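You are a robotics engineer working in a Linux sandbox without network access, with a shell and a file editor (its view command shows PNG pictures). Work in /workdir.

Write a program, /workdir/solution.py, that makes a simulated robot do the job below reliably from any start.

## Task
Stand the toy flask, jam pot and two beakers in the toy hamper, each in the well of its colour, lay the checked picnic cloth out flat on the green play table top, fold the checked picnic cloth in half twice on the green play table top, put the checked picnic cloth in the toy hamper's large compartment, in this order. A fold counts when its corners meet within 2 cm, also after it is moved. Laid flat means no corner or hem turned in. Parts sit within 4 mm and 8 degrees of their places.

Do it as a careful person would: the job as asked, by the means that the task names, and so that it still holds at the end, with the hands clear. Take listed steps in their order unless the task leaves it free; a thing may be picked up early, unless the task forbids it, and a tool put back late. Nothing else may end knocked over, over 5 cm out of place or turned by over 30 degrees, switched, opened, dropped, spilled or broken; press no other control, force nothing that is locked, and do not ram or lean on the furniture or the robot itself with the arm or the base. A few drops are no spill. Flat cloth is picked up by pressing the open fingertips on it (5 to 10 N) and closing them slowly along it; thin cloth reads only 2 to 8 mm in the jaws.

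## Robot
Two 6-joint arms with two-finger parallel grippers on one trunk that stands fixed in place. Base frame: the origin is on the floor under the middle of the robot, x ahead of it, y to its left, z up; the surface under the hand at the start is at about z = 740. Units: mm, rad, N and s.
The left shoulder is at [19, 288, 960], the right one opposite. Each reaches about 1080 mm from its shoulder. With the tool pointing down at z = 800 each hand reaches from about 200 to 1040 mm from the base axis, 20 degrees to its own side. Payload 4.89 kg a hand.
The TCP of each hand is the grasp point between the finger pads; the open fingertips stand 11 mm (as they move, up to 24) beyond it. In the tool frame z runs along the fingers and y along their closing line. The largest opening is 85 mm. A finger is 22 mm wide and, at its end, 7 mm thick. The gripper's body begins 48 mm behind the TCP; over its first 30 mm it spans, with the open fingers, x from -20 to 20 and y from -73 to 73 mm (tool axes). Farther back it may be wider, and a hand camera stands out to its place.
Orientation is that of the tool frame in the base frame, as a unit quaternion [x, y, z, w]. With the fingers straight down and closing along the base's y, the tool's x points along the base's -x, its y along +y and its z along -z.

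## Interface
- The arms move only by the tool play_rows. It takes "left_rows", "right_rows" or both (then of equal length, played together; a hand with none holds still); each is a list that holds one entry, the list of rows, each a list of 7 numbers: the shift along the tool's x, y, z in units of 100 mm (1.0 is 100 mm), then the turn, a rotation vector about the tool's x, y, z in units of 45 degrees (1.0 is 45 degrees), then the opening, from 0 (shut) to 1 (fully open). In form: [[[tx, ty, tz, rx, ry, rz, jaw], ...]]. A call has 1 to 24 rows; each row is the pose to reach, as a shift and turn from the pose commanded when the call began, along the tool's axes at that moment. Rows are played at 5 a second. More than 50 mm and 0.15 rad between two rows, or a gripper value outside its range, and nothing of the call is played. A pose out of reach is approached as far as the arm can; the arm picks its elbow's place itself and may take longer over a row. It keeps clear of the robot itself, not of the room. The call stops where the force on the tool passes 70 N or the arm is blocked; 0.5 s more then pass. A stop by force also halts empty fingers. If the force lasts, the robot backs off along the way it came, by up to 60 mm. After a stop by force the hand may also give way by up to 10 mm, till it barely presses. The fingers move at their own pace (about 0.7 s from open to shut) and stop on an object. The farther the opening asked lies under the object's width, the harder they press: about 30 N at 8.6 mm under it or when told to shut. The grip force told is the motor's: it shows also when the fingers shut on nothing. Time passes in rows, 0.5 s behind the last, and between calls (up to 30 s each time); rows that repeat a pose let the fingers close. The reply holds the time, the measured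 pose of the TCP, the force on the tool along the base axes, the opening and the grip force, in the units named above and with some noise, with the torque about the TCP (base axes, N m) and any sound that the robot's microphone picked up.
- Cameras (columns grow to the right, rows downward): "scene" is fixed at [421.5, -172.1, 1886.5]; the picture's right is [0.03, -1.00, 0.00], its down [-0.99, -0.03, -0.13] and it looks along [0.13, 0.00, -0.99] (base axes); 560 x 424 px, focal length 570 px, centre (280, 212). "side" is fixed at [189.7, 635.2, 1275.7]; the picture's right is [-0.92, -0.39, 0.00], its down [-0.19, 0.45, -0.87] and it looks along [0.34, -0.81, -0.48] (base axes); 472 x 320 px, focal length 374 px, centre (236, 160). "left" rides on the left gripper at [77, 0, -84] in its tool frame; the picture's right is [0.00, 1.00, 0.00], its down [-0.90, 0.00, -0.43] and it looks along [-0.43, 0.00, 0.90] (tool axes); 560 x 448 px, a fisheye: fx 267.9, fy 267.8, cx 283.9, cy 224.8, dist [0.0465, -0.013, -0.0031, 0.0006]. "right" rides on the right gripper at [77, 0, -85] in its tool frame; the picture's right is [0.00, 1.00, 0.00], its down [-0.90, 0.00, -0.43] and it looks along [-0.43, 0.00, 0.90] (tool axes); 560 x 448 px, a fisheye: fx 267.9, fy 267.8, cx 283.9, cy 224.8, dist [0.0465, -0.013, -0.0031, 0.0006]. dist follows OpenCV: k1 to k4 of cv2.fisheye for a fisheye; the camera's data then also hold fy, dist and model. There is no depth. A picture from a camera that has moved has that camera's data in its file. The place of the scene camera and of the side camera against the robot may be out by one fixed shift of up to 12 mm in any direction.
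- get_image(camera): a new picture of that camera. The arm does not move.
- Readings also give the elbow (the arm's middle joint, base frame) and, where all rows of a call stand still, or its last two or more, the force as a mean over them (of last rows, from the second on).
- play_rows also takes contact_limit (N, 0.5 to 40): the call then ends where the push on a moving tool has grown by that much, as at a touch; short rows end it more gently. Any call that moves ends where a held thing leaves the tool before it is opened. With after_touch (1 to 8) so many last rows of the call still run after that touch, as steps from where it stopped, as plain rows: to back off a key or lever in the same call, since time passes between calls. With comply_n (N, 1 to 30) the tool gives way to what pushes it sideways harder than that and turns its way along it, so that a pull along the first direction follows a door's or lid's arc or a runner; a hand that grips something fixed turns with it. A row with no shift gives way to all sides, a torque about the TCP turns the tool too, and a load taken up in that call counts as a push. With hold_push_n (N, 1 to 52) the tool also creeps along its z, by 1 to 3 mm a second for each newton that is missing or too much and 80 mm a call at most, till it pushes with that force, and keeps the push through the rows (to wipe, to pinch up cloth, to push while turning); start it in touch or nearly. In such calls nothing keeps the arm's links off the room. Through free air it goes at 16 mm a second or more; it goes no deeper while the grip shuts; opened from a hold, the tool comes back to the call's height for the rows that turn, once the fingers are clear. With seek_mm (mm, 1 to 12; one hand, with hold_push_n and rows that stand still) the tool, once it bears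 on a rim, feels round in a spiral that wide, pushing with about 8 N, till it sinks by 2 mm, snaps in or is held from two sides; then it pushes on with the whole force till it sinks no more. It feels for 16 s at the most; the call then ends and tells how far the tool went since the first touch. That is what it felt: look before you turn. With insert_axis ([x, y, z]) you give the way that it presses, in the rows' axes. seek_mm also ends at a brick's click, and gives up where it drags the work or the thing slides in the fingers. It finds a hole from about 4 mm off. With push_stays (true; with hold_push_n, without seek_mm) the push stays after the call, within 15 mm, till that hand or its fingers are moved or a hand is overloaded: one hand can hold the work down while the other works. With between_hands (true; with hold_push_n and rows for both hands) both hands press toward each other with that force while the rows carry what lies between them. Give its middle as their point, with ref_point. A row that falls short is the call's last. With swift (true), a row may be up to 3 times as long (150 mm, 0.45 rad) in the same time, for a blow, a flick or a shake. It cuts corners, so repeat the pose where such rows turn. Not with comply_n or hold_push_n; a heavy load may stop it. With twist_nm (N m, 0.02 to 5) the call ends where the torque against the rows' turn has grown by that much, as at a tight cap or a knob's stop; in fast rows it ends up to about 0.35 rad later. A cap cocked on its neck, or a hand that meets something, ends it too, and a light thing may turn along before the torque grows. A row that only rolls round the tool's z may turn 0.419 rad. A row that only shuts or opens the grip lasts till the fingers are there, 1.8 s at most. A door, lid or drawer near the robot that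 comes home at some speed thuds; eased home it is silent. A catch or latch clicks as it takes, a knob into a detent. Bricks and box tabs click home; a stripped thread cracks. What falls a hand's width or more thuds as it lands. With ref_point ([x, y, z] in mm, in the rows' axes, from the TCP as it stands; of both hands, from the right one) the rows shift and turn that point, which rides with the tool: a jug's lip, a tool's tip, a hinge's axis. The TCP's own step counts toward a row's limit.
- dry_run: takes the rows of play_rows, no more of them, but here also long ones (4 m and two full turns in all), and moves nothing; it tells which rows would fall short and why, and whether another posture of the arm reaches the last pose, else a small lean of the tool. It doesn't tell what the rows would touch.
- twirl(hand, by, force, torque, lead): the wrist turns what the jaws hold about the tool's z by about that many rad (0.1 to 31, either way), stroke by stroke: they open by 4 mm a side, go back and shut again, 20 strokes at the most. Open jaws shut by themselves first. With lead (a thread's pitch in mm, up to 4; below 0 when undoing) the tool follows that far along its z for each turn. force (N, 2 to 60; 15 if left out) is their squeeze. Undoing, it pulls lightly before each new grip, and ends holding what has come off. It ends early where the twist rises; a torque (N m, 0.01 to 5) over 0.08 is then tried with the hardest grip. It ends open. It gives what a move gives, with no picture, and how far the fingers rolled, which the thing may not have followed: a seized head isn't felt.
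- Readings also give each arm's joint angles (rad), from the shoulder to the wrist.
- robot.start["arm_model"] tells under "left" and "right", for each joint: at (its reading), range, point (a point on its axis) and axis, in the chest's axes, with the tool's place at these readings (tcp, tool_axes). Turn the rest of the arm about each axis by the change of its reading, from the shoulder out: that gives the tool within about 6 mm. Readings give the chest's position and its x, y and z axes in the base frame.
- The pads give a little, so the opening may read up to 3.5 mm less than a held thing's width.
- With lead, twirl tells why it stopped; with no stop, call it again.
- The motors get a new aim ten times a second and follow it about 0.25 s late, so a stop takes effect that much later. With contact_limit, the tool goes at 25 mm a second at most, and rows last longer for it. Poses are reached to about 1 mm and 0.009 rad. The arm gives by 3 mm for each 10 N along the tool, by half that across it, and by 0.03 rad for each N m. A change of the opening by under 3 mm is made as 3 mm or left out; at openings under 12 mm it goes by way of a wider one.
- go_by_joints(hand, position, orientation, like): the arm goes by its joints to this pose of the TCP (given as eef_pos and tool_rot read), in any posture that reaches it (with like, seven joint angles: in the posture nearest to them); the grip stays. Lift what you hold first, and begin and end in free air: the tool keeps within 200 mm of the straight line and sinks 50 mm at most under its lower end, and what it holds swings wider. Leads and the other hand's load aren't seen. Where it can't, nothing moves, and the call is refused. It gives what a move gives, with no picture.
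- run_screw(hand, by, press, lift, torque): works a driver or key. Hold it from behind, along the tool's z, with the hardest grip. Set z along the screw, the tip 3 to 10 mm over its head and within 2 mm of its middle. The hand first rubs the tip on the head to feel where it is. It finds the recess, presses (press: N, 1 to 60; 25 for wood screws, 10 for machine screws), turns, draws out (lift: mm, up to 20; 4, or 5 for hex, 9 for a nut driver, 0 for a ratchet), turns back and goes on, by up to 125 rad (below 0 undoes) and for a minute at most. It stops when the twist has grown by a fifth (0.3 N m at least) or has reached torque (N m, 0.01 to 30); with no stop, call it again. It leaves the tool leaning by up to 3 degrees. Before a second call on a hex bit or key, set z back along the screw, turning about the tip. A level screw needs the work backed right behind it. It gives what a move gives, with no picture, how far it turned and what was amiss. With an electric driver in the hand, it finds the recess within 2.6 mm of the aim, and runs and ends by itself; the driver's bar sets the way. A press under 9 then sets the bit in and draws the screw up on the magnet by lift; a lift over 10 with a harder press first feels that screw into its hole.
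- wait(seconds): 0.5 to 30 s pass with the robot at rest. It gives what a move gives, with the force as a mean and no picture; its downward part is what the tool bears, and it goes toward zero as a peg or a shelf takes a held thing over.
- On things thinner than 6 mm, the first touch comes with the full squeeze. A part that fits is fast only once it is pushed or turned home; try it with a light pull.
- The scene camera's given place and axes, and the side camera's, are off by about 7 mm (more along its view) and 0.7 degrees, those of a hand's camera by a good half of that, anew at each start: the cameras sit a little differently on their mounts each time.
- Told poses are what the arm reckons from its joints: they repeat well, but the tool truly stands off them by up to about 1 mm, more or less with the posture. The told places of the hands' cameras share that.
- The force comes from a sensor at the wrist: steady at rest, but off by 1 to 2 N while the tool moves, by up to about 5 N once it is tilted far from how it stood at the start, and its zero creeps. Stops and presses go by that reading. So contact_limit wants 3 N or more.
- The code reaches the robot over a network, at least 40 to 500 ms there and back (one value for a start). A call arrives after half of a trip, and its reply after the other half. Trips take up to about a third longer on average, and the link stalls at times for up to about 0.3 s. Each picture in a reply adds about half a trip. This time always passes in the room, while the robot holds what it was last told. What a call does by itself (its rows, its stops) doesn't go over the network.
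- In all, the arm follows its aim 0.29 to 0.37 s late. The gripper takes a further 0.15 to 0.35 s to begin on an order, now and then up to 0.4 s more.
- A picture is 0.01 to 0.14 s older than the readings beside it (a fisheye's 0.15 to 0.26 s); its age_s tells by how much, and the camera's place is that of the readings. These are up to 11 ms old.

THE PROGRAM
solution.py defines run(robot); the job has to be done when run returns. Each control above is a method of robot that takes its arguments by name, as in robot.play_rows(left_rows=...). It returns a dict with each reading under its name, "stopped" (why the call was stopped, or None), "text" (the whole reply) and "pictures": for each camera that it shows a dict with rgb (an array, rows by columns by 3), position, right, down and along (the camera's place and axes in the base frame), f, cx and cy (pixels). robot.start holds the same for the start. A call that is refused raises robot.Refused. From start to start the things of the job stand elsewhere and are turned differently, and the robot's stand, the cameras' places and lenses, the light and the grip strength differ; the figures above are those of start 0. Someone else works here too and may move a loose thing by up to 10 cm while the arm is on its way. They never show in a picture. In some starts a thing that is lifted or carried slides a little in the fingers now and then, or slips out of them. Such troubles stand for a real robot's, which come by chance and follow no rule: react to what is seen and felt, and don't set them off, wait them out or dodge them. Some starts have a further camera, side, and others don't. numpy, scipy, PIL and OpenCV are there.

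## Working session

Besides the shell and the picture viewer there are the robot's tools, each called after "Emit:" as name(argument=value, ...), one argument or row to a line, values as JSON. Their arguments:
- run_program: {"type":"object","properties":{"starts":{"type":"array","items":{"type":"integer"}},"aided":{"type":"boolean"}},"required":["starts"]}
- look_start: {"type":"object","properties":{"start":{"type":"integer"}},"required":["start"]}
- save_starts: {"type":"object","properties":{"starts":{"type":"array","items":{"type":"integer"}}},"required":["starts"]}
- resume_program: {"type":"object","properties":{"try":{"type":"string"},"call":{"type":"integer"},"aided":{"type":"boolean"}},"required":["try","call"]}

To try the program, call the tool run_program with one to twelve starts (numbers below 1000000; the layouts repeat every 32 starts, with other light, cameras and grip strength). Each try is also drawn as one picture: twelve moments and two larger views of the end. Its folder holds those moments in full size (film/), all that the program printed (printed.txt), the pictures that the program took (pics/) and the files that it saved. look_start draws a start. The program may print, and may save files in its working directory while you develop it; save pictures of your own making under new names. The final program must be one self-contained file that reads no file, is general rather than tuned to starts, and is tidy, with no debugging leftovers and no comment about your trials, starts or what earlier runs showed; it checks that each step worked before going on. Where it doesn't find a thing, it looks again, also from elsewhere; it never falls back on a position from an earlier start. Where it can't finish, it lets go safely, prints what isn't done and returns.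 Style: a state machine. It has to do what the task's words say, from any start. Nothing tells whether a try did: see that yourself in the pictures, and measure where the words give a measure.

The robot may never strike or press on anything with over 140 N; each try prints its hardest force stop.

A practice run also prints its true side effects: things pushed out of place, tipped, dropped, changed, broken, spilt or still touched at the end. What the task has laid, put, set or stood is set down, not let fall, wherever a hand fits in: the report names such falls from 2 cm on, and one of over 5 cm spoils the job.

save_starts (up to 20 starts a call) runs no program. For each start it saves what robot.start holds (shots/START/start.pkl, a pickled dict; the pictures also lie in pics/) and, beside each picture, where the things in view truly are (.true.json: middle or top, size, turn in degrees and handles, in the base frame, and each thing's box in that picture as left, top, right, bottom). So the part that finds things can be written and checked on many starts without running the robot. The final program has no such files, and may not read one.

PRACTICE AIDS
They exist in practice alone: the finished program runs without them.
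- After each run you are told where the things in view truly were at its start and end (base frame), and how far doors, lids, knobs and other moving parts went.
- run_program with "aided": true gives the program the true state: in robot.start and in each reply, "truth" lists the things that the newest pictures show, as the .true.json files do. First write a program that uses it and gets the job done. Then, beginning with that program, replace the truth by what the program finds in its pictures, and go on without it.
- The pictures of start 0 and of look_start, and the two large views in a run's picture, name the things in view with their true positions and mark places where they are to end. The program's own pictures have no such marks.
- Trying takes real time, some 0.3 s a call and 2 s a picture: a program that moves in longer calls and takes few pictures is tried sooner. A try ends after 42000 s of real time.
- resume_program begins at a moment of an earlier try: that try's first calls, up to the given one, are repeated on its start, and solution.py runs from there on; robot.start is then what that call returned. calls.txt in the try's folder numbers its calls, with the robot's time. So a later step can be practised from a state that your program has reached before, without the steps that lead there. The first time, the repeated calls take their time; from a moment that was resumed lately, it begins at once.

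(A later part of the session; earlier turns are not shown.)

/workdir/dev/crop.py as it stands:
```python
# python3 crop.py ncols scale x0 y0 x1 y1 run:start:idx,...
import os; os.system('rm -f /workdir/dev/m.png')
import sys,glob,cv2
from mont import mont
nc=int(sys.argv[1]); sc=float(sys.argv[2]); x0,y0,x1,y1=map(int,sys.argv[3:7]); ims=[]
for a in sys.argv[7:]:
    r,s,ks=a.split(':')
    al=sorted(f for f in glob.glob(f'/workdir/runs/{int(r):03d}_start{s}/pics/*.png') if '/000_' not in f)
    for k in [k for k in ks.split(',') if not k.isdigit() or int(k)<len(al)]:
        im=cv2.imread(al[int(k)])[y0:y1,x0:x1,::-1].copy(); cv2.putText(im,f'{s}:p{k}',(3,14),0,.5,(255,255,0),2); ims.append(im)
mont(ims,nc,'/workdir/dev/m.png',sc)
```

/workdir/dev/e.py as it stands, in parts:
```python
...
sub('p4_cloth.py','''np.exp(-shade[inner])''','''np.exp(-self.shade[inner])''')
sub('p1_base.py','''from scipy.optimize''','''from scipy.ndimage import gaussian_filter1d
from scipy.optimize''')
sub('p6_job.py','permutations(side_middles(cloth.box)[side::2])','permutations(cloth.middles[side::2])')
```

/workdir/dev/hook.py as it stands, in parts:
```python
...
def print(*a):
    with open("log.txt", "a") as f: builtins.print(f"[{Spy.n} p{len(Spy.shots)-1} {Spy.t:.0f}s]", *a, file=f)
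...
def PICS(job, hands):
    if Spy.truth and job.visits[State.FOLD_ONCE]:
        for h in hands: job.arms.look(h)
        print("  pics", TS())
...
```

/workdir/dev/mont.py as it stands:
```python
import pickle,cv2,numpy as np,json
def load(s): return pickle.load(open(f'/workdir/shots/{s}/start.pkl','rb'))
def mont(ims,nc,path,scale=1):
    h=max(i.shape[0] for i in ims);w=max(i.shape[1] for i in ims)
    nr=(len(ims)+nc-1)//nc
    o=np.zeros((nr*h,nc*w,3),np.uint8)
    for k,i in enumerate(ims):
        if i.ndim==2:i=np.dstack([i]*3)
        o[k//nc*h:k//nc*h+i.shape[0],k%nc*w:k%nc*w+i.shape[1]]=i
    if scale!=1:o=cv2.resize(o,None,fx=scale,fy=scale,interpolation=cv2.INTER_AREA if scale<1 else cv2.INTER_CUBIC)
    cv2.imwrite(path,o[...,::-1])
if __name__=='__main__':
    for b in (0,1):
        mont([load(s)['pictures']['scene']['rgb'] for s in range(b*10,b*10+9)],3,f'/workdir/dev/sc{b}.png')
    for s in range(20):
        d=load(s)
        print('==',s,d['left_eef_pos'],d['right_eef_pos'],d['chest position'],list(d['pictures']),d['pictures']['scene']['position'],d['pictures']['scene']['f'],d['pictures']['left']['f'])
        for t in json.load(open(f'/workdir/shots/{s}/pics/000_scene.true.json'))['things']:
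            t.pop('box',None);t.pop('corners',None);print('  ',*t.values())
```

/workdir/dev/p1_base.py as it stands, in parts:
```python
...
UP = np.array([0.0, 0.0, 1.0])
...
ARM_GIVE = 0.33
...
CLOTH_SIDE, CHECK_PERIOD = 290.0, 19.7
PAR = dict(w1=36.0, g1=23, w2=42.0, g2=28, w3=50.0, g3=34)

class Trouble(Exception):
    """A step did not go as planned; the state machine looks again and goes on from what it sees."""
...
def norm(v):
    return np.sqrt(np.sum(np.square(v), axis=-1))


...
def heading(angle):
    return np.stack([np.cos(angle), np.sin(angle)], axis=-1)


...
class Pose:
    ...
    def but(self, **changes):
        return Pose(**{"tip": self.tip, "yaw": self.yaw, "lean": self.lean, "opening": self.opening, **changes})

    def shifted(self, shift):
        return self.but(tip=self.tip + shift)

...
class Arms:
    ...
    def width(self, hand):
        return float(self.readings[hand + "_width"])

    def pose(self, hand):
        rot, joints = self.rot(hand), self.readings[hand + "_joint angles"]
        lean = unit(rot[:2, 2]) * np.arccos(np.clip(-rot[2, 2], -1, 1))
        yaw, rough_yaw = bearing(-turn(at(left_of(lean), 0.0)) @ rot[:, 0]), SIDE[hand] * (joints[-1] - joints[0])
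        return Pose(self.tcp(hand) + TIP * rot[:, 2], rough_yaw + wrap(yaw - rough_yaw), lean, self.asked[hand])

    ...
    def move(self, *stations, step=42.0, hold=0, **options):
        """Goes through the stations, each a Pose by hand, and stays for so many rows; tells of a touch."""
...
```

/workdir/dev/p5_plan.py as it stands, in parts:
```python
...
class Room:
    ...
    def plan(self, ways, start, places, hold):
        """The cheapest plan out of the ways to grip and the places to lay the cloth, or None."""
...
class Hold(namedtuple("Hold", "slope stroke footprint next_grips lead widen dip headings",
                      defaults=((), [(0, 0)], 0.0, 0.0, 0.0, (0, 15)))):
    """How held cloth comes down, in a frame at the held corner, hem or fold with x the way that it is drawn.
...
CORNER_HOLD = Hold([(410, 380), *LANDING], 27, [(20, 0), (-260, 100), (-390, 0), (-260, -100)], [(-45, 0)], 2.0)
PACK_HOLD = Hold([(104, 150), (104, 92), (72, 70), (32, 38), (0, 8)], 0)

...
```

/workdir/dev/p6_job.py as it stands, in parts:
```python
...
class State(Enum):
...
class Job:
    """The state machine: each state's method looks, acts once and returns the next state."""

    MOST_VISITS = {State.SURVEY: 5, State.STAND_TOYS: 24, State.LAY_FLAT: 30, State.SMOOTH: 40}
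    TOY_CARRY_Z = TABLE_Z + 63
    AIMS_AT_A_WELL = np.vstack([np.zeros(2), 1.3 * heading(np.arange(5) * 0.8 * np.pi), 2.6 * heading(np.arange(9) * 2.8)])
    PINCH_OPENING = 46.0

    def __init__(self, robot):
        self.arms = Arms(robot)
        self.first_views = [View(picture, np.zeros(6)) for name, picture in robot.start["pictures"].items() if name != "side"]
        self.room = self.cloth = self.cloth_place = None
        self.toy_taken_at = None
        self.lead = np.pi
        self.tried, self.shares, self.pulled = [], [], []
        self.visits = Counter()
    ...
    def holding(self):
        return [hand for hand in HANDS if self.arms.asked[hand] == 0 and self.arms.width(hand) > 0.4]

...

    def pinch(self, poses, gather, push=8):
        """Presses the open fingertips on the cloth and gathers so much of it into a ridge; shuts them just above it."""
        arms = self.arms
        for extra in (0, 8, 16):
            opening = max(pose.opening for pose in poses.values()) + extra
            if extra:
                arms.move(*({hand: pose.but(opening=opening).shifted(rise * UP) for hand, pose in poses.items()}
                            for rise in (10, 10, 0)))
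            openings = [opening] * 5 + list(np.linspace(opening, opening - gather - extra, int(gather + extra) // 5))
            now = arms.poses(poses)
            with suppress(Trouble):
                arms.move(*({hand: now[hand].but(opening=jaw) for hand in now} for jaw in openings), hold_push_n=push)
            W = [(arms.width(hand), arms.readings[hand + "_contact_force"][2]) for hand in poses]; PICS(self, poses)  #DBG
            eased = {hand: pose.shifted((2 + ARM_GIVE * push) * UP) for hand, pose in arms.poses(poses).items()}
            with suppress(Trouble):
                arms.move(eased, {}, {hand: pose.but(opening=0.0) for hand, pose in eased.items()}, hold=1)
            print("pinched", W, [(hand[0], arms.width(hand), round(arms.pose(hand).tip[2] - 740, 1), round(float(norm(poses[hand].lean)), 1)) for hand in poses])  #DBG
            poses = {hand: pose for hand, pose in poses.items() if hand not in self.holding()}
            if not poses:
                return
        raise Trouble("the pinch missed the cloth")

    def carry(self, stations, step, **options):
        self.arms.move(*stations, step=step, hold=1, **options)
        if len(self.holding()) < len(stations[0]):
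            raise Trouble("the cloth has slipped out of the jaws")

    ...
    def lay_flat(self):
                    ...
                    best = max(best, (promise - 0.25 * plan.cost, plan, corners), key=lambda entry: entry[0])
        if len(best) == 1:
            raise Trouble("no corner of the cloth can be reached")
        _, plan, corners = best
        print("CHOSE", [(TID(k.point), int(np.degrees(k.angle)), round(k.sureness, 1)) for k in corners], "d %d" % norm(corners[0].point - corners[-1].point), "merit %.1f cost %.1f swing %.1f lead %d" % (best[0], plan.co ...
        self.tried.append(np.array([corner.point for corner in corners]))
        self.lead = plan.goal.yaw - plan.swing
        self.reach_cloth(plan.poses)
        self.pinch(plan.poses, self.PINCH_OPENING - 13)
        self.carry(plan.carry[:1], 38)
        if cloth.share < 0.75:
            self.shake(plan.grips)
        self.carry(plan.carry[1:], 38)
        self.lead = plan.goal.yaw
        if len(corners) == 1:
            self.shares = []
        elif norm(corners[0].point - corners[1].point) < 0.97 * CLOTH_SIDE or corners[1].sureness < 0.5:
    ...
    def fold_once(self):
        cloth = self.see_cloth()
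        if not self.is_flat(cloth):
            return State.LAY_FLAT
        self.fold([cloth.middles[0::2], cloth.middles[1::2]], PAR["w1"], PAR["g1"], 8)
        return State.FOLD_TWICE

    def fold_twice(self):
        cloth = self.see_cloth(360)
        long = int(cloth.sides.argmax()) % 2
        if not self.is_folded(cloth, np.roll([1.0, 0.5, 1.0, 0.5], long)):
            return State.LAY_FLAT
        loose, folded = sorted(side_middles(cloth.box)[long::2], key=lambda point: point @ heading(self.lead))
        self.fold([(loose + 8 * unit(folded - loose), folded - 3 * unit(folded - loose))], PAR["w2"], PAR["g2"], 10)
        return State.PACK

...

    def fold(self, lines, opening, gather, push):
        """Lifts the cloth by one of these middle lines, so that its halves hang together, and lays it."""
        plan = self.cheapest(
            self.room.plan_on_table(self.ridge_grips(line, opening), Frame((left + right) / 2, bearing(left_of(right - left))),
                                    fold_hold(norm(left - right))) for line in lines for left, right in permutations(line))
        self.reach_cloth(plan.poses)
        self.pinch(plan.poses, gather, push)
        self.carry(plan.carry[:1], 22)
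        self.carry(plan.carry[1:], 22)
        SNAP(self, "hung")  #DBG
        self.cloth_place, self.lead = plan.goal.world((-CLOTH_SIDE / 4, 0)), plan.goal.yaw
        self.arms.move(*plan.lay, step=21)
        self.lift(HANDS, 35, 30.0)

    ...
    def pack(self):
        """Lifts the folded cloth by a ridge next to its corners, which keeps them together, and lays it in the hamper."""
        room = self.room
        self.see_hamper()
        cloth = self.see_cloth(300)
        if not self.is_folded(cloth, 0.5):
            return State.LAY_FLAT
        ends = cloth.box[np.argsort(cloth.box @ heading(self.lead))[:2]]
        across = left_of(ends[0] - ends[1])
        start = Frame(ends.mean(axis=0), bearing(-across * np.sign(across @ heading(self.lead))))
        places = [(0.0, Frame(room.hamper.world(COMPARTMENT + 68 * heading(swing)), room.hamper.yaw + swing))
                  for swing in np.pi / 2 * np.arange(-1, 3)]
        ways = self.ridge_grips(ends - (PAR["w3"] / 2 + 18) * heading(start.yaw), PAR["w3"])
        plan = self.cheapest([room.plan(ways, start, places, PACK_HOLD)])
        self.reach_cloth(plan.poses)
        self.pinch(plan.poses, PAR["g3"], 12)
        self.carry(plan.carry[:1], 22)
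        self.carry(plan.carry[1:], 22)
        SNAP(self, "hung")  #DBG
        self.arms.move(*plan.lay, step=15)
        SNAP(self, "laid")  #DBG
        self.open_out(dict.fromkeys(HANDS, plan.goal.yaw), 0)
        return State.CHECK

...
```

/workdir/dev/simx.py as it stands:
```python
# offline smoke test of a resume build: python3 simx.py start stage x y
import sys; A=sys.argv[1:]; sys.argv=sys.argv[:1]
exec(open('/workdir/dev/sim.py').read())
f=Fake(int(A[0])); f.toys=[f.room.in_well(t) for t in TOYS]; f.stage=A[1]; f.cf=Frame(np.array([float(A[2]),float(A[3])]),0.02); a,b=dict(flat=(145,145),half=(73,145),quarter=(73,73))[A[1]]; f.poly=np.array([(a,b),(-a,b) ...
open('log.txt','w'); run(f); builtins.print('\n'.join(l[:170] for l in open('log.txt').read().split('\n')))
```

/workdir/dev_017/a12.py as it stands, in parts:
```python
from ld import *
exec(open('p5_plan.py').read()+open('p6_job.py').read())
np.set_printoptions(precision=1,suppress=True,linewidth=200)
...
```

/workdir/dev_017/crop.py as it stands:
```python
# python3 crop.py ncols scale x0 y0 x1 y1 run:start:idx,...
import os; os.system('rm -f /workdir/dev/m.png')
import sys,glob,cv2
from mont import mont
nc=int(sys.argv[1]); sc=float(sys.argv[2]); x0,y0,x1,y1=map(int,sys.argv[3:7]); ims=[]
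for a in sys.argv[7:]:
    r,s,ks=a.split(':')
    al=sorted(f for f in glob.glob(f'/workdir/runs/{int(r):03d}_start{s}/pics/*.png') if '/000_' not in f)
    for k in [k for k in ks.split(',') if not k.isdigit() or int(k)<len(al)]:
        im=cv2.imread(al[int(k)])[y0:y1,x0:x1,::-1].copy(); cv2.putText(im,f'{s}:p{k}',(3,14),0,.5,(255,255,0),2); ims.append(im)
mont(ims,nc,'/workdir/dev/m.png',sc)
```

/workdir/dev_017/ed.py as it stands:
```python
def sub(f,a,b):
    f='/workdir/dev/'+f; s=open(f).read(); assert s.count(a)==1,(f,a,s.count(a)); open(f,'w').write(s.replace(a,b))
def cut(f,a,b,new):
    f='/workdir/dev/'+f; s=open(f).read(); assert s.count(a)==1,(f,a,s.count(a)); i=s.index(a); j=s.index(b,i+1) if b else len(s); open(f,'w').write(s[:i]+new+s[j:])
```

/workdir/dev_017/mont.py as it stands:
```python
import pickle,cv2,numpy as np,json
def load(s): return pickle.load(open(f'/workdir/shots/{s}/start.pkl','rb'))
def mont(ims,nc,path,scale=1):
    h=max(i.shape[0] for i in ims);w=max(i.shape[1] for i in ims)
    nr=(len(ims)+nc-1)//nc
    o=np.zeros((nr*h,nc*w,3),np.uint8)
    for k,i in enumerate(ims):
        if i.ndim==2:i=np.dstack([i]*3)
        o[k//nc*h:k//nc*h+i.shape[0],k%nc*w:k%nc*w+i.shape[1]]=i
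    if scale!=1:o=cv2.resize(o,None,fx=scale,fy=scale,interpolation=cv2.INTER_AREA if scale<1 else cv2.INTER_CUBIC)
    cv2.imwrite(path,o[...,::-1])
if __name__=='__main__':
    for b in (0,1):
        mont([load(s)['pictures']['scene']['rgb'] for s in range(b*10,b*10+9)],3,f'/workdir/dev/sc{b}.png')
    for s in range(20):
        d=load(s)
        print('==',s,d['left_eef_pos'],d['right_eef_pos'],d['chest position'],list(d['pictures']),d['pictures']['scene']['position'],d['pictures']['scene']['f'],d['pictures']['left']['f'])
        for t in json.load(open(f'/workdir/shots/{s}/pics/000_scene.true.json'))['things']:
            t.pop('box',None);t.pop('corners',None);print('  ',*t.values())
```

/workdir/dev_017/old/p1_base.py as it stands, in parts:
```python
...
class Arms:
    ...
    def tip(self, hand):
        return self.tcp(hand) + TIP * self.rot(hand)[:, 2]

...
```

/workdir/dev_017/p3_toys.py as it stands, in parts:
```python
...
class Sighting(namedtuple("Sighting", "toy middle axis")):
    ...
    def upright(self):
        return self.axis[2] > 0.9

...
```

Emit:
resume_program(
  try="017_start30",
  call=118,
  aided=true,
)

```text
start 30: the program ran to its end; ended at 348 s after 46 calls; force stops 0; side effects: none; picture: runs/026_start30/film.png
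truly, at the start (base frame, mm): toy flask middle [469.0, -226.0, 781.0], turned -65.0 degrees; toy beaker middle [624.0, -231.0, 765.0], turned 148.0 degrees; toy beaker middle [553.0, -190.0, 765.0], turned 81.0 degrees; toy jam pot middle [724.0, -240.0, 764.0], turned -108.0 degrees; checked picnic cloth middle [539.0, -430.0, 761.0], its own corners [[464.0, -455.0, 741.0], [431.0, -377.0, 741.0], [480.0, -404.0, 782.0], [643.0, -490.0, 742.0]], 22% lying open; green play table top top [675.0, -285.0, 740.0], turned 90.0 degrees; toy hamper's large compartment top [632.0, -17.0, 744.0], turned 90.0 degrees; toy hamper middle [600.0, -17.0, 755.0], turned -90.0 degrees
truly, at the end (base frame, mm): toy flask middle [503.0, 55.0, 785.0], turned -70.0 degrees; toy beaker middle [503.0, 7.0, 769.0], turned 150.0 degrees; toy beaker middle [503.0, -41.0, 769.0], turned 70.0 degrees; toy jam pot middle [502.0, -89.0, 768.0], turned -115.0 degrees; checked picnic cloth middle [653.0, -33.0, 760.0], its own corners [[632.0, -32.0, 745.0], [651.0, -57.0, 745.0], [674.0, 12.0, 746.0], [594.0, 59.0, 744.0]], 22% lying open; green play table top top [675.0, -285.0, 740.0], turned 90.0 degrees; toy hamper's large compartment top [632.0, -17.0, 744.0], turned 90.0 degrees; small yellow t-shirt middle [527.0, 470.0, 762.0], its own corners (two of the hem, then the upper outer ends) [[476.0, 447.0, 743.0], [531.0, 476.0, 742.0], [559.0, 408.0, 741.0], [483.0, 585.0, 741.0]], the middle of its top edge [572.0, 505.0, 742.0], 22% lying open
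```

```bash
cd /workdir; cut -c1-230 runs/026_start30/log.txt
```

```text
[0 p-1 236s] == SURVEY
[0 p-1 236s] == FOLD_ONCE
[2 p0 238s] SEE 752,-465,1 764,-172,1 470,-158,1 466,-452,1 open 0.98 top 8 share 1.03 True [288. 293. 297. 298.] unev 4.2
[2 p0 238s] plan cost 0.5 swing 0.0 lead 0 [ 693.6 -306.1] yaws [-1.6, -1.6] end leans [0.0, 0.0]
[7 p3 248s]   pics 743,-466,1 753,-171,1 481,-156,1 477,-454,1 open 0.92 top 18
[8 p3 251s] pinched [(11.6, 8.1), (11.6, 7.7)] [('l', 2.0, 2.4, 0.0), ('r', 2.0, 3.1, 0.0)]
[11 p4 256s]   hung 395,-456,18 387,-164,16 384,-157,16 389,-451,19 open 0.1 top 164
[13 p4 264s] == FOLD_TWICE
[15 p5 269s] SEE 565,-457,1 569,-160,1 562,-157,2 562,-452,1 open 0.5 top 13 share 0.54 True [149. 297. 153. 300.] unev 5.4
[15 p5 269s] plan cost 1.4 swing -1.6 lead 0 [ 693.6 -234.1] yaws [-0.0, -0.0] end leans [0.1, 0.4]
[20 p8 281s]   pics 573,-451,1 566,-176,1 559,-173,2 568,-439,2 open 0.45 top 20
[21 p8 288s] pinched [(12.8, 10.7), (13.6, 10.6)] [('l', 2.4, 2.5, 0.1), ('r', 3.2, 6.7, 0.4)]
[24 p9 295s]   hung 370,-210,-20 397,-246,-19 386,-142,55 363,-165,18 open 0.12 top 165
[26 p9 303s] == PACK
[28 p10 308s] hamper []
[28 p10 308s] hamper outline [1.  0.5] 0.2
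[30 p11 311s] SEE 536,-199,1 533,-244,1 633,-128,1 562,-165,1 open 0.32 top 28 share 0.33 True [150. 169. 204. 158.] unev 25.1
[30 p11 311s] plan cost 0.1 swing -0.1 lead 179 [562.6 -17. ] yaws [-1.5, 1.7] end leans [0.0, 0.0]
[34 p13 320s]   pics 527,-215,1 537,-266,1 617,-131,1 576,-166,2 open 0.28 top 31
[35 p13 324s] pinched [(14.8, 12.6), (14.4, 15.2)] [('l', 2.0, 1.9, 0.0), ('r', 3.6, 3.2, 0.0)]
[38 p14 330s]   hung 664,-28,94 692,-45,104 671,14,5 709,60,163 open 0.14 top 178
[40 p15 333s]   laid 632,-32,5 649,-56,5 672,12,5 606,60,20 open 0.19 top 83
[42 p15 338s] opened [(2.4, 3.0), (4.1, 4.0)]
[43 p15 340s] == CHECK
[45 p16 344s] hamper []
[45 p16 344s] hamper outline [1.  0.5] 0.2
[45 p16 344s] in well flask 0.5 0.88
[45 p16 344s] in well jam pot 0.4 0.88
[45 p16 344s] in well yellow beaker 0.7 0.73
[45 p16 344s] in well pink beaker 6.0 0.64
[45 p16 344s] END 632,-32,5 651,-57,5 674,12,6 594,59,4 open 0.22 top 78 share 0.24 [117. 163. 139. 154.] unev 14.8
[46 p16 348s] real 958
```

```bash
cd /workdir/dev; python3 crop.py 3 1.0 70 60 490 400 26:30:6,7,8,9,10,12
```

```text
(no output)
```

View /workdir/dev/m.png

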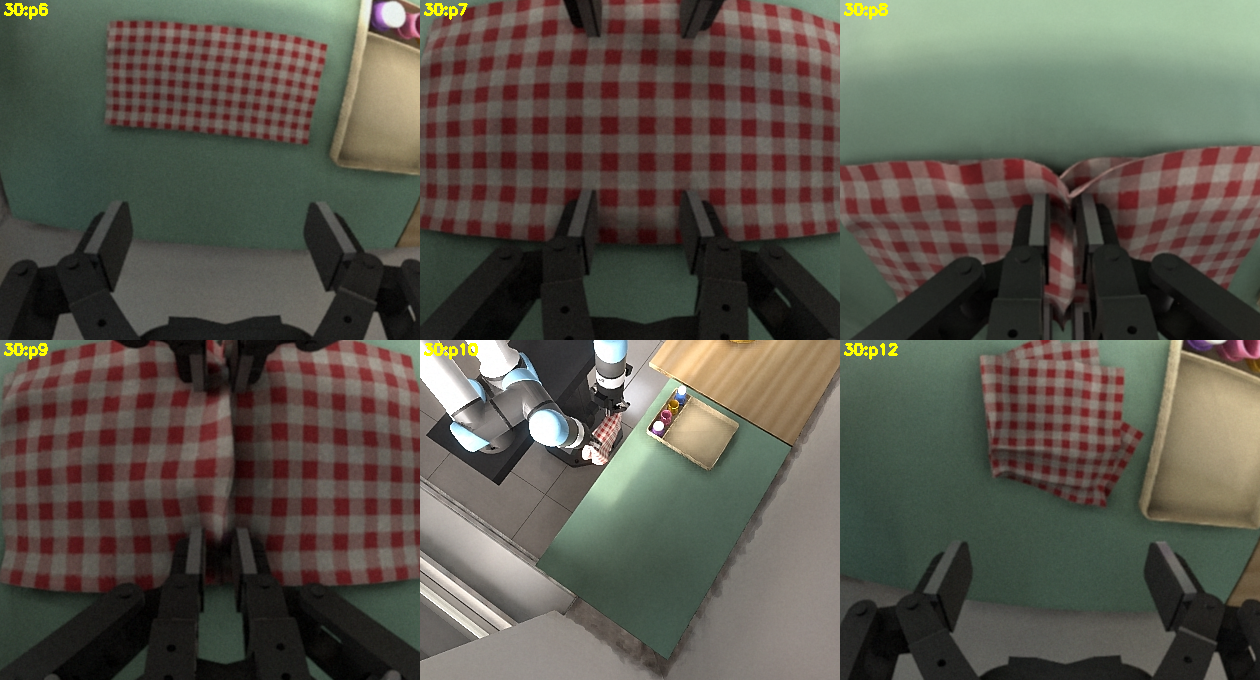

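```bash
cd /workdir/dev && python3 - <<'EOF'
from ed import *
cut('p6_job.py','    def pinch(self','    def carry(','''    def pinch(self, poses, layers=1):
        """Presses the open fingertips on the cloth and shuts them slowly, so that a ridge rises between them.

        A single layer is clamped only once the fingertips are just off the table, which keeps its ridge upright.
        """
        arms, push = self.arms, min(6 + 2 * layers, PAR["push"])
        for attempt in range(3):
            opening = TALL_PINCH if attempt else float(max(pose.opening for pose in poses.values()))
            if attempt:
                arms.move(*({hand: pose.but(opening=opening).shifted(rise * UP) for hand, pose in poses.items()}
                            for rise in (10, 10, 0)))
            openings = [opening] * 5 + list(np.linspace(opening, 12, int(opening) // 6)[1:]) + [0.0] * (layers > 1)
            now = arms.poses(poses)
            with suppress(Trouble):
                arms.move(*({hand: now[hand].but(opening=jaw) for hand in now} for jaw in openings), hold_push_n=push)
            W = [(arms.width(hand), arms.readings[hand + "_contact_force"][2]) for hand in poses]  #DBG
            eased = {hand: pose.shifted((2 + ARM_GIVE * push) * UP) for hand, pose in arms.poses(poses).items()}
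            with suppress(Trouble):
                arms.move(eased, {hand: pose.but(opening=0.0) for hand, pose in eased.items()}, step=3)
            print("pinched", W, [(hand[0], arms.width(hand), round(arms.pose(hand).tip[2] - 740, 1), round(float(norm(poses[hand].lean)), 1)) for hand in poses]); PICS(self, poses)  #DBG
            poses = {hand: pose for hand, pose in poses.items() if hand not in self.holding()}
            if not poses:
                return
        raise Trouble("the pinch missed the cloth")

''')
sub('p6_job.py','self.pinch(plan.poses, self.PINCH_OPENING - 13)','self.pinch(plan.poses)')
sub('p6_job.py','    PINCH_OPENING = 46.0\n','')
sub('p6_job.py','self.PINCH_OPENING','PAR["w0"]')
sub('p6_job.py','PAR["w1"], PAR["g1"], 8)','1)')
sub('p6_job.py','PAR["w2"], PAR["g2"], 10)','2)')
sub('p6_job.py','def fold(self, lines, opening, gather, push):','def fold(self, lines, layers):')
sub('p6_job.py','''hang together, and lays it."""
''','''hang together, and lays it."""
        opening = LOW_PINCH if layers == 1 else TALL_PINCH
''')
sub('p6_job.py','self.pinch(plan.poses, gather, push)','self.pinch(plan.poses, layers)')
sub('p6_job.py','ends - (PAR["w3"] / 2 + 18) * heading(start.yaw), PAR["w3"])','ends - (TALL_PINCH / 2 + 18) * heading(start.yaw), TALL_PINCH)')
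sub('p6_job.py','self.pinch(plan.poses, PAR["g3"], 12)','self.pinch(plan.poses, 4)')
sub('p1_base.py','PAR = dict(w1=36.0, g1=23, w2=42.0, g2=28, w3=50.0, g3=34)','LOW_PINCH, TALL_PINCH = 34.0, 54.0\nPAR = dict(w0=34.0, push=12)  #DBG')
sub('p5_plan.py','PACK_HOLD = Hold([(104, 150), (104, 92), (72, 70), (32, 38), (0, 8)], 0)','PACK_HOLD = Hold([(96, 135), (96, 80), (68, 62), (30, 36), (0, 8)], 0)')
EOF
cat > x5.py <<'EOF'

Job.MOST_VISITS.update({State.LAY_FLAT: 0, State.FOLD_ONCE: 1, State.FOLD_TWICE: 1, State.PACK: 1})
Job.is_folded = staticmethod(lambda cloth, parts: cloth.unevenness < 20)
EOF
python3 rs.py 17 30 FOLD_ONCE x5.py && python3 simx.py 30 flat 613 -312 | tail -22
```

```text
[6 p1 17s] pinched [(12.0003, 0.0), (12.0003, 0.0)] [('l', 2.0, 12.6, 0.0), ('r', 2.0, 12.6, 0.0)]
[10 p1 30s] == FOLD_TWICE
[12 p2 35s] SEE  share 0.53 True [297. 149. 296. 150.] unev 1.7
[12 p2 35s] plan cost 1.4 swing -1.6 lead 0 [ 681.6 -234.1] yaws [0.0, 0.0] end leans [0.1, 0.4]
[16 p3 50s] pinched [(2.0, 0.0), (2.0, 0.0)] [('l', 2.0, 14.4, 0.1), ('r', 2.0, 17.6, 0.4)]
[20 p3 64s] == PACK
[22 p4 69s] hamper []
[22 p4 69s] hamper outline [ 1. -1.] 0.2
[24 p5 72s] SEE  share 0.27 True [149. 148. 149. 147.] unev 1.9
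[24 p5 72s] plan cost 0.2 swing 0.0 lead 179 [562.6 -17. ] yaws [-1.6, 1.6] end leans [0.0, 0.1]
[28 p6 86s] pinched [(2.0, 0.0), (2.0, 0.0)] [('l', 2.0, 14.0, 0.0), ('r', 2.0, 15.1, 0.1)]
[33 p6 104s] opened [(12.0, 0.0), (13.1, 0.0)]
[34 p6 106s] == CHECK
[36 p7 110s] hamper []
[36 p7 110s] hamper outline [ 1. -1.] 0.2
[36 p7 110s] in well flask 2.0 0.96
[36 p7 110s] in well jam pot 4.1 0.98
[36 p7 110s] in well yellow beaker 2.5 0.88
[36 p7 110s] in well pink beaker 3.7 0.9
[36 p7 110s] END  share 0.25 [143. 143. 143. 142.] unev 1.9
[37 p7 113s] real 5
```

Emit:
resume_program(
  try="017_start30",
  call=118,
  aided=true,
)

```text
start 30: the program ran to its end; ended at 363 s after 46 calls; force stops 0; side effects: none; picture: runs/027_start30/film.png
truly, at the start (base frame, mm): toy flask middle [469.0, -226.0, 781.0], turned -65.0 degrees; toy beaker middle [624.0, -231.0, 765.0], turned 148.0 degrees; toy beaker middle [553.0, -190.0, 765.0], turned 81.0 degrees; toy jam pot middle [724.0, -240.0, 764.0], turned -108.0 degrees; checked picnic cloth middle [539.0, -430.0, 761.0], its own corners [[464.0, -455.0, 741.0], [431.0, -377.0, 741.0], [480.0, -404.0, 782.0], [643.0, -490.0, 742.0]], 22% lying open; green play table top top [675.0, -285.0, 740.0], turned 90.0 degrees; toy hamper's large compartment top [632.0, -17.0, 744.0], turned 90.0 degrees; toy hamper middle [600.0, -17.0, 755.0], turned -90.0 degrees
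truly, at the end (base frame, mm): toy flask middle [503.0, 55.0, 785.0], turned -70.0 degrees; toy beaker middle [503.0, 7.0, 769.0], turned 150.0 degrees; toy beaker middle [503.0, -41.0, 769.0], turned 70.0 degrees; toy jam pot middle [502.0, -89.0, 768.0], turned -115.0 degrees; checked picnic cloth middle [637.0, -17.0, 751.0], its own corners [[571.0, 38.0, 745.0], [572.0, 51.0, 745.0], [608.0, 59.0, 747.0], [576.0, 49.0, 746.0]], 24% lying open; green play table top top [675.0, -285.0, 740.0], turned 90.0 degrees; toy hamper's large compartment top [632.0, -17.0, 744.0], turned 90.0 degrees; small yellow t-shirt middle [527.0, 470.0, 762.0], its own corners (two of the hem, then the upper outer ends) [[476.0, 447.0, 743.0], [531.0, 476.0, 742.0], [559.0, 408.0, 741.0], [483.0, 585.0, 741.0]], the middle of its top edge [572.0, 505.0, 742.0], 22% lying open
```

```bash
cd /workdir; cut -c1-230 runs/027_start30/log.txt
```

```text
[0 p-1 236s] == SURVEY
[0 p-1 236s] == FOLD_ONCE
[2 p0 238s] SEE 752,-465,1 764,-172,1 470,-158,1 466,-452,1 open 0.98 top 8 share 1.03 True [288. 294. 297. 297.] unev 3.4
[2 p0 238s] plan cost 0.5 swing 0.0 lead 0 [ 693.6 -306.1] yaws [-1.6, -1.6] end leans [0.0, 0.0]
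[6 p1 259s] pinched [(10.8, 8.1), (10.4, 8.9)] [('l', 2.0, 2.3, 0.0), ('r', 2.4, 3.5, 0.0)]
[8 p3 259s]   pics 740,-466,1 749,-170,1 484,-155,1 476,-452,1 open 0.9 top 20
[11 p4 265s]   hung 397,-457,19 386,-165,17 382,-157,16 390,-452,20 open 0.1 top 164
[13 p4 273s] == FOLD_TWICE
[15 p5 278s] SEE 562,-456,1 566,-159,1 562,-156,2 562,-453,2 open 0.49 top 11 share 0.54 True [148. 297. 153. 299.] unev 4.5
[15 p5 278s] plan cost 1.4 swing -1.6 lead 0 [ 693.6 -234.1] yaws [-0.0, -0.0] end leans [0.1, 0.4]
[19 p6 296s] pinched [(3.6, 9.6), (3.6, 10.4)] [('l', 3.6, 3.0, 0.1), ('r', 2.8, 7.3, 0.4)]
[21 p8 296s]   pics 560,-425,1 564,-180,1 555,-190,1 561,-421,2 open 0.41 top 26
[24 p9 304s]   hung 366,-190,15 375,-169,15 377,-156,31 361,-181,32 open 0.09 top 169
[26 p9 313s] == PACK
[28 p10 318s] hamper []
[28 p10 318s] hamper outline [1.  0.5] 0.2
[30 p11 320s] SEE 564,-178,1 567,-165,1 591,-151,1 574,-171,3 open 0.26 top 19 share 0.28 True [145. 145. 156. 170.] unev 16.6
[30 p11 320s] plan cost 0.0 swing -0.0 lead 179 [562.6 -17. ] yaws [-1.5, 1.6] end leans [0.0, 0.0]
[33 p11 337s] pinched [(2.8, 13.0), (3.6, 13.1)] [('l', 2.4, 2.7, 0.0), ('r', 3.6, 2.7, 0.0)]
[35 p13 337s]   pics 586,-176,2 587,-162,1 613,-155,1 600,-168,2 open 0.22 top 23
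[38 p14 343s]   hung 677,37,128 683,55,122 703,60,138 691,46,132 open 0.1 top 158
[40 p15 347s]   laid 581,37,6 584,54,5 607,59,11 594,46,10 open 0.21 top 34
[42 p15 353s] opened [(3.7, 3.6), (3.6, 4.7)]
[43 p15 355s] == CHECK
[45 p16 358s] hamper []
[45 p16 358s] hamper outline [1.  0.5] 0.2
[45 p16 358s] in well flask 0.3 0.89
[45 p16 358s] in well jam pot 0.3 0.88
[45 p16 358s] in well yellow beaker 0.8 0.75
[45 p16 358s] in well pink beaker 1.4 0.85
[45 p16 358s] END 571,38,5 572,51,5 608,59,7 576,49,6 open 0.24 top 28 share 0.23 [121. 146. 143. 151.] unev 10.6
[46 p16 362s] real 1497
```

```bash
cd /workdir/dev; python3 crop.py 3 1.0 70 60 490 400 27:30:8,9,12,13,14,17
```

```text
(no output)
```

View /workdir/dev/m.png

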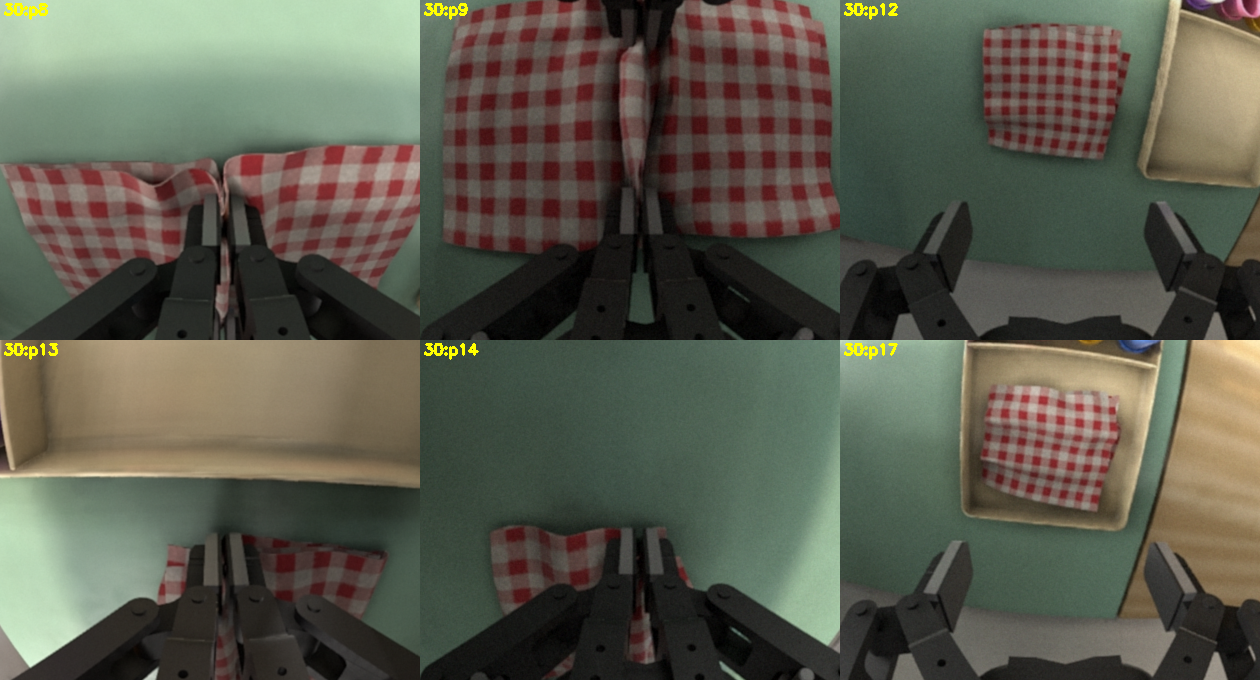

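```bash
cd /workdir; sed -n 1,125p dev/p3_toys.py; awk '/STAND_TOYS/{f=1} /LAY_FLAT/{exit} f' runs/017_start4/log.txt | cut -c1-110 | head -48
```

```text
# ---------------------------------------------------------------------------------------- hamper and toys

class Toy(namedtuple("Toy", "name colour contrast well_y grip_at body cap")):
    """A round toy; its coloured body and its white cap are each given as rings of (height, radius)."""

    @property
    def well(self):
        return np.array([WELL_ROW_X, self.well_y])

    @property
    def height(self):
        return max(height for height, _ in self.body + self.cap)

    @property
    def radius(self):
        return max(radius for _, radius in self.body + self.cap)


TOYS = (Toy("flask", "blue", (-1.0, 0.0, 1.0), 72.0, 50.0, ((0, 16), (54, 16), (68, 14)), ((68, 14), (82, 12.3))),
        Toy("jam pot", "purple", (0.2, -1.0, 0.8), -72.0, 36.0, ((0, 17), (41, 17)), ((41, 17), (48, 17))),
        Toy("yellow beaker", "yellow", (0.5, 0.5, -1.0), 24.0, 38.0, ((0, 14.5), (50, 17.3)), ()),
        Toy("pink beaker", "pink", (0.7, -1.0, 0.3), -24.0, 38.0, ((0, 14.5), (50, 17.3)), ()))


def find_hamper(view, table):
    """The frame in the middle of the hamper, the straw-coloured rectangle on the table, or None."""
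    grid = Map(table, TABLE_HALF, 1.5, HAMPER_RIM_Z)
    votes = view.sample([(view.colour("straw") - view.green) * view.clear], grid.points)[0]
    return find_rectangle(votes, grid, HAMPER_HALF, np.arange(-40, 41, 1.0))


def find_well(view, toy, hamper):
    """The middle of the well's rim, as exactly as the view shows it."""
    layer = cv2.GaussianBlur(view.rgb @ (np.float32(toy.contrast) + np.float32(0.17)), (0, 0), 0.8)
    spokes, radii = heading(np.linspace(0, 2 * np.pi, 48, endpoint=False)), np.arange(13.0, 24.1, 0.25)
    centre = hamper.world(toy.well)
    for _ in range(3):
        profiles, clear = view.sample([layer, view.clear], at(centre + radii[:, None, None] * spokes, WELL_RIM_Z))
        crest = radii[cv2.blur(profiles, (1, 9)).argmax(axis=0)]
        points = (centre + crest[:, None] * spokes)[clear.min(axis=0) > 0.5]
        if len(points) < 36:
            return None
        circle = least_squares(lambda c: norm(points - c[:2]) - c[2], [*centre, WELL_RADIUS], loss="cauchy", f_scale=0.6)
        centre = circle.x[:2]
    coloured = view.sample([view.colour(toy.colour)], at(points, WELL_RIM_Z))[0].mean() > 0.4
    return at(centre, WELL_RIM_Z) if coloured and np.median(np.abs(circle.fun)) < 0.8 else None


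def calibrate(views, hamper):
    """The mounting error of a hand's camera and the hamper's frame that make all views of the wells agree."""
    sights = [(view, toy, find_well(view, toy, seen)) for view, seen in views for toy in TOYS]
    sights = [(view, toy, view.project(centre)) for view, toy, centre in sights if centre is not None]
    if len(sights) < 9:
        raise Trouble("the wells are not seen clearly")

    def misfit(numbers):
        frame = Frame(numbers[6:8], numbers[8])
        for view, _ in views:
            view.remount(numbers[:6])
        pixels = [view.project(at(frame.world(toy.well), WELL_RIM_Z)) - pixel for view, toy, pixel in sights]
        return np.concatenate([np.ravel(pixels) / 0.4, numbers[:3] / 5.0, numbers[3:6] / 0.008])

    found = least_squares(misfit, [*np.zeros(6), *hamper.origin, hamper.yaw], loss="soft_l1",
                          x_scale=[1, 1, 1, 0.003, 0.003, 0.003, 1, 1, 0.003])
    misfit(found.x)
    print("cal", len(sights), found.x[:3], np.degrees(found.x[3:6]), found.x[6:8], np.degrees(found.x[8]).round(2), "rms", (found.fun[:-6].std() * .4).round(2))  #DBG
    return found.x[:6], Frame(found.x[6:8], found.x[8])


class Sighting(namedtuple("Sighting", "toy middle axis")):
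    """A toy at a place, with its axis pointing from its foot to its top."""

    def level(self, height):
        """The point of the axis that far above the foot."""
        return self.middle + (height - self.toy.height / 2) * self.axis

    @property
    def upright(self):
        return self.axis[2] > 0.9

    def hulls(self, view):
        """The points around the body, and around the cap, as the view would show them."""
        across = unit(np.cross(self.axis, [1.0, 0.0, 0.0] if self.upright else UP))
        circle = heading(np.linspace(0, 2 * np.pi, 36, endpoint=False)) @ [across, np.cross(self.axis, across)]
        parts = [np.vstack([self.level(height) + radius * circle for height, radius in rings])
                 for rings in (self.toy.body, self.toy.cap) if rings]
        return [part[cv2.convexHull(view.project(part).astype(np.float32), returnPoints=False)[:, 0]] for part in parts]

    def labels(self, view):
        """A picture with 1 on the body and 2 on the cap."""
        labels = np.zeros(view.clear.shape, np.uint8)
        parts = list(enumerate(self.hulls(view), 1))
        cap_in_front = (view.position - self.level(self.toy.body[-1][0])) @ self.axis > 0
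        for label, hull in parts if cap_in_front else parts[::-1]:
            cv2.fillConvexPoly(labels, np.round(view.project(hull) * 16).astype(np.int32), label, shift=4)
        return labels

    def likeness(self, view, colour):
        """1 where the colour fills the body and no more, and the cap is white."""
        labels = self.labels(view) * (view.clear > 0)
        body, cap = labels == 1, labels == 2
        rim = (cv2.dilate(labels, np.ones((11, 11))) > 0) & (cv2.dilate(labels, np.ones((3, 3))) == 0)
        found = colour[body].sum() + view.white[cap].sum() - colour[rim].sum()
        return float(found / max(np.count_nonzero(labels), 150))

    def edges(self, view, reach):
        """Points of the outline with their normals in the picture, and the pixels of the nearest true edges."""
        labels, points, normals = self.labels(view), [], []
        for label, hull in enumerate(self.hulls(view), 1):
            outline = spaced(hull, 2.0, view.project(hull))
            pixels = view.project(outline)
            outward = -left_of(unit(np.roll(pixels, -1, axis=0) - np.roll(pixels, 1, axis=0)))
            inside, outside = (pick(labels, pixels + way * outward, cv2.INTER_NEAREST) for way in (-1.5, 1.5))
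            shown = (inside == label) & (outside < label) & (pick(view.clear, pixels) > 0.5)
            points.append(outline[shown])
            normals.append(outward[shown])
        points, normals = np.vstack(points), np.vstack(normals)
        steps = np.arange(-reach, reach + 0.1, 0.25)
        lines = view.project(points)[:, None] + steps[:, None] * normals[:, None]
        change = pick(view.rgb, lines + normals[:, None]) - pick(view.rgb, lines - normals[:, None])
        strength = norm(change - 0.5 * change.mean(axis=-1, keepdims=True)) * (1 - 0.5 * (steps / reach) ** 2)
        sharp = strength.max(axis=1) > 6
        return points[sharp], normals[sharp], lines[np.arange(len(lines)), strength.argmax(axis=1)][sharp]

[8 p3 18s] == STAND_TOYS
[10 p4 22s] == STAND_TOYS
[14 p6 30s] take flask lean 0.0 [ 0.  -0.4  0. ] 0.93
[18 p8 35s] hamper [[-0.2, -0.3], [-0.2, -0.4], [-0.1, -0.6]]
[18 p8 35s] slid [-1.9 -0.3  0. ] 1.0
[20 p8 40s] set flask [ 0.3  0.1 -0.4]
[22 p9 42s] in well flask 0.7 0.91
[22 p9 42s] == STAND_TOYS
[26 p11 48s] take jam pot lean 0.0 [0.1 0.4 0. ] 0.93
[30 p13 54s] hamper [[-0.6, 0.3], [-0.8, 0.5]]
[30 p13 54s] slid [-1.2 -0.1  0.8] 1.0
[32 p13 58s] set jam pot [ 0.2 -0.3 -0.7]
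[34 p14 60s] in well jam pot 0.7 0.9
[34 p14 60s] == STAND_TOYS
[38 p16 66s] take yellow beaker lean 0.0 [-0.   0.2  0. ] 0.96
[42 p18 72s] hamper [[-0.3, -0.2], [-0.2, -0.0]]
[42 p18 72s] slid [-0.4  0.   0.9] -2.0
[44 p18 76s] set yellow beaker [-0.1 -0.  -0.4]
[46 p19 78s] in well yellow beaker 0.6 0.81
[46 p19 78s] == STAND_TOYS
[54 p23 90s] take pink beaker lean 0.8 [-0.3 -0.3  0. ] 0.9
[58 p25 98s] hamper []
[58 p25 98s] hamper outline [ 3.  -4.2] 5.9
[60 p26 100s] hamper []
[60 p26 100s] hamper outline [-0.7 -4.9] -3.0
[62 p27 102s] hamper []
[62 p27 102s] hamper outline [ 0.1 -1.5] 0.0
[62 p27 102s] slid [ 1.6 -0.6 -1. ] -2.0
[64 p27 106s] set pink beaker [ 0.7 -0.4 15.5]
[66 p27 109s] set pink beaker [ 1.2  0.5 15.2]
[68 p27 112s] set pink beaker [-1.   1.3 14.8]
[70 p27 115s] set pink beaker [ 0.8 -1.1 14.3]
[72 p27 118s] set pink beaker [ 0.6  1.8 13.8]
[74 p27 121s] set pink beaker [-1.2 -0.5 13.8]
[76 p27 124s] set pink beaker [ 2.9 -0.6 13.6]
[78 p27 127s] set pink beaker [-2.5  1.4 13.4]
[80 p27 130s] set pink beaker [ 2.4 -1.6 12.9]
[82 p27 133s] set pink beaker [-1.2  3.3 12.4]
[84 p27 137s] set pink beaker [ 1.8 -2.2 11.9]
[86 p27 140s] set pink beaker [ 0.1  2.7 11.5]
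[88 p27 143s] set pink beaker [-0.6 -2.2 10.8]
[90 p27 146s] set pink beaker [1.6 2.4 7.6]
[92 p27 150s] set pink beaker [-2.1 -0.3  7. ]
[94 p28 152s] in well pink beaker 4.6 0.37
[94 p28 152s] == STAND_TOYS
[98 p30 160s] hamper [[-1.2, -1.1]]
[98 p30 160s] in well pink beaker 1.6 0.85
[98 p30 160s] == STAND_TOYS
```

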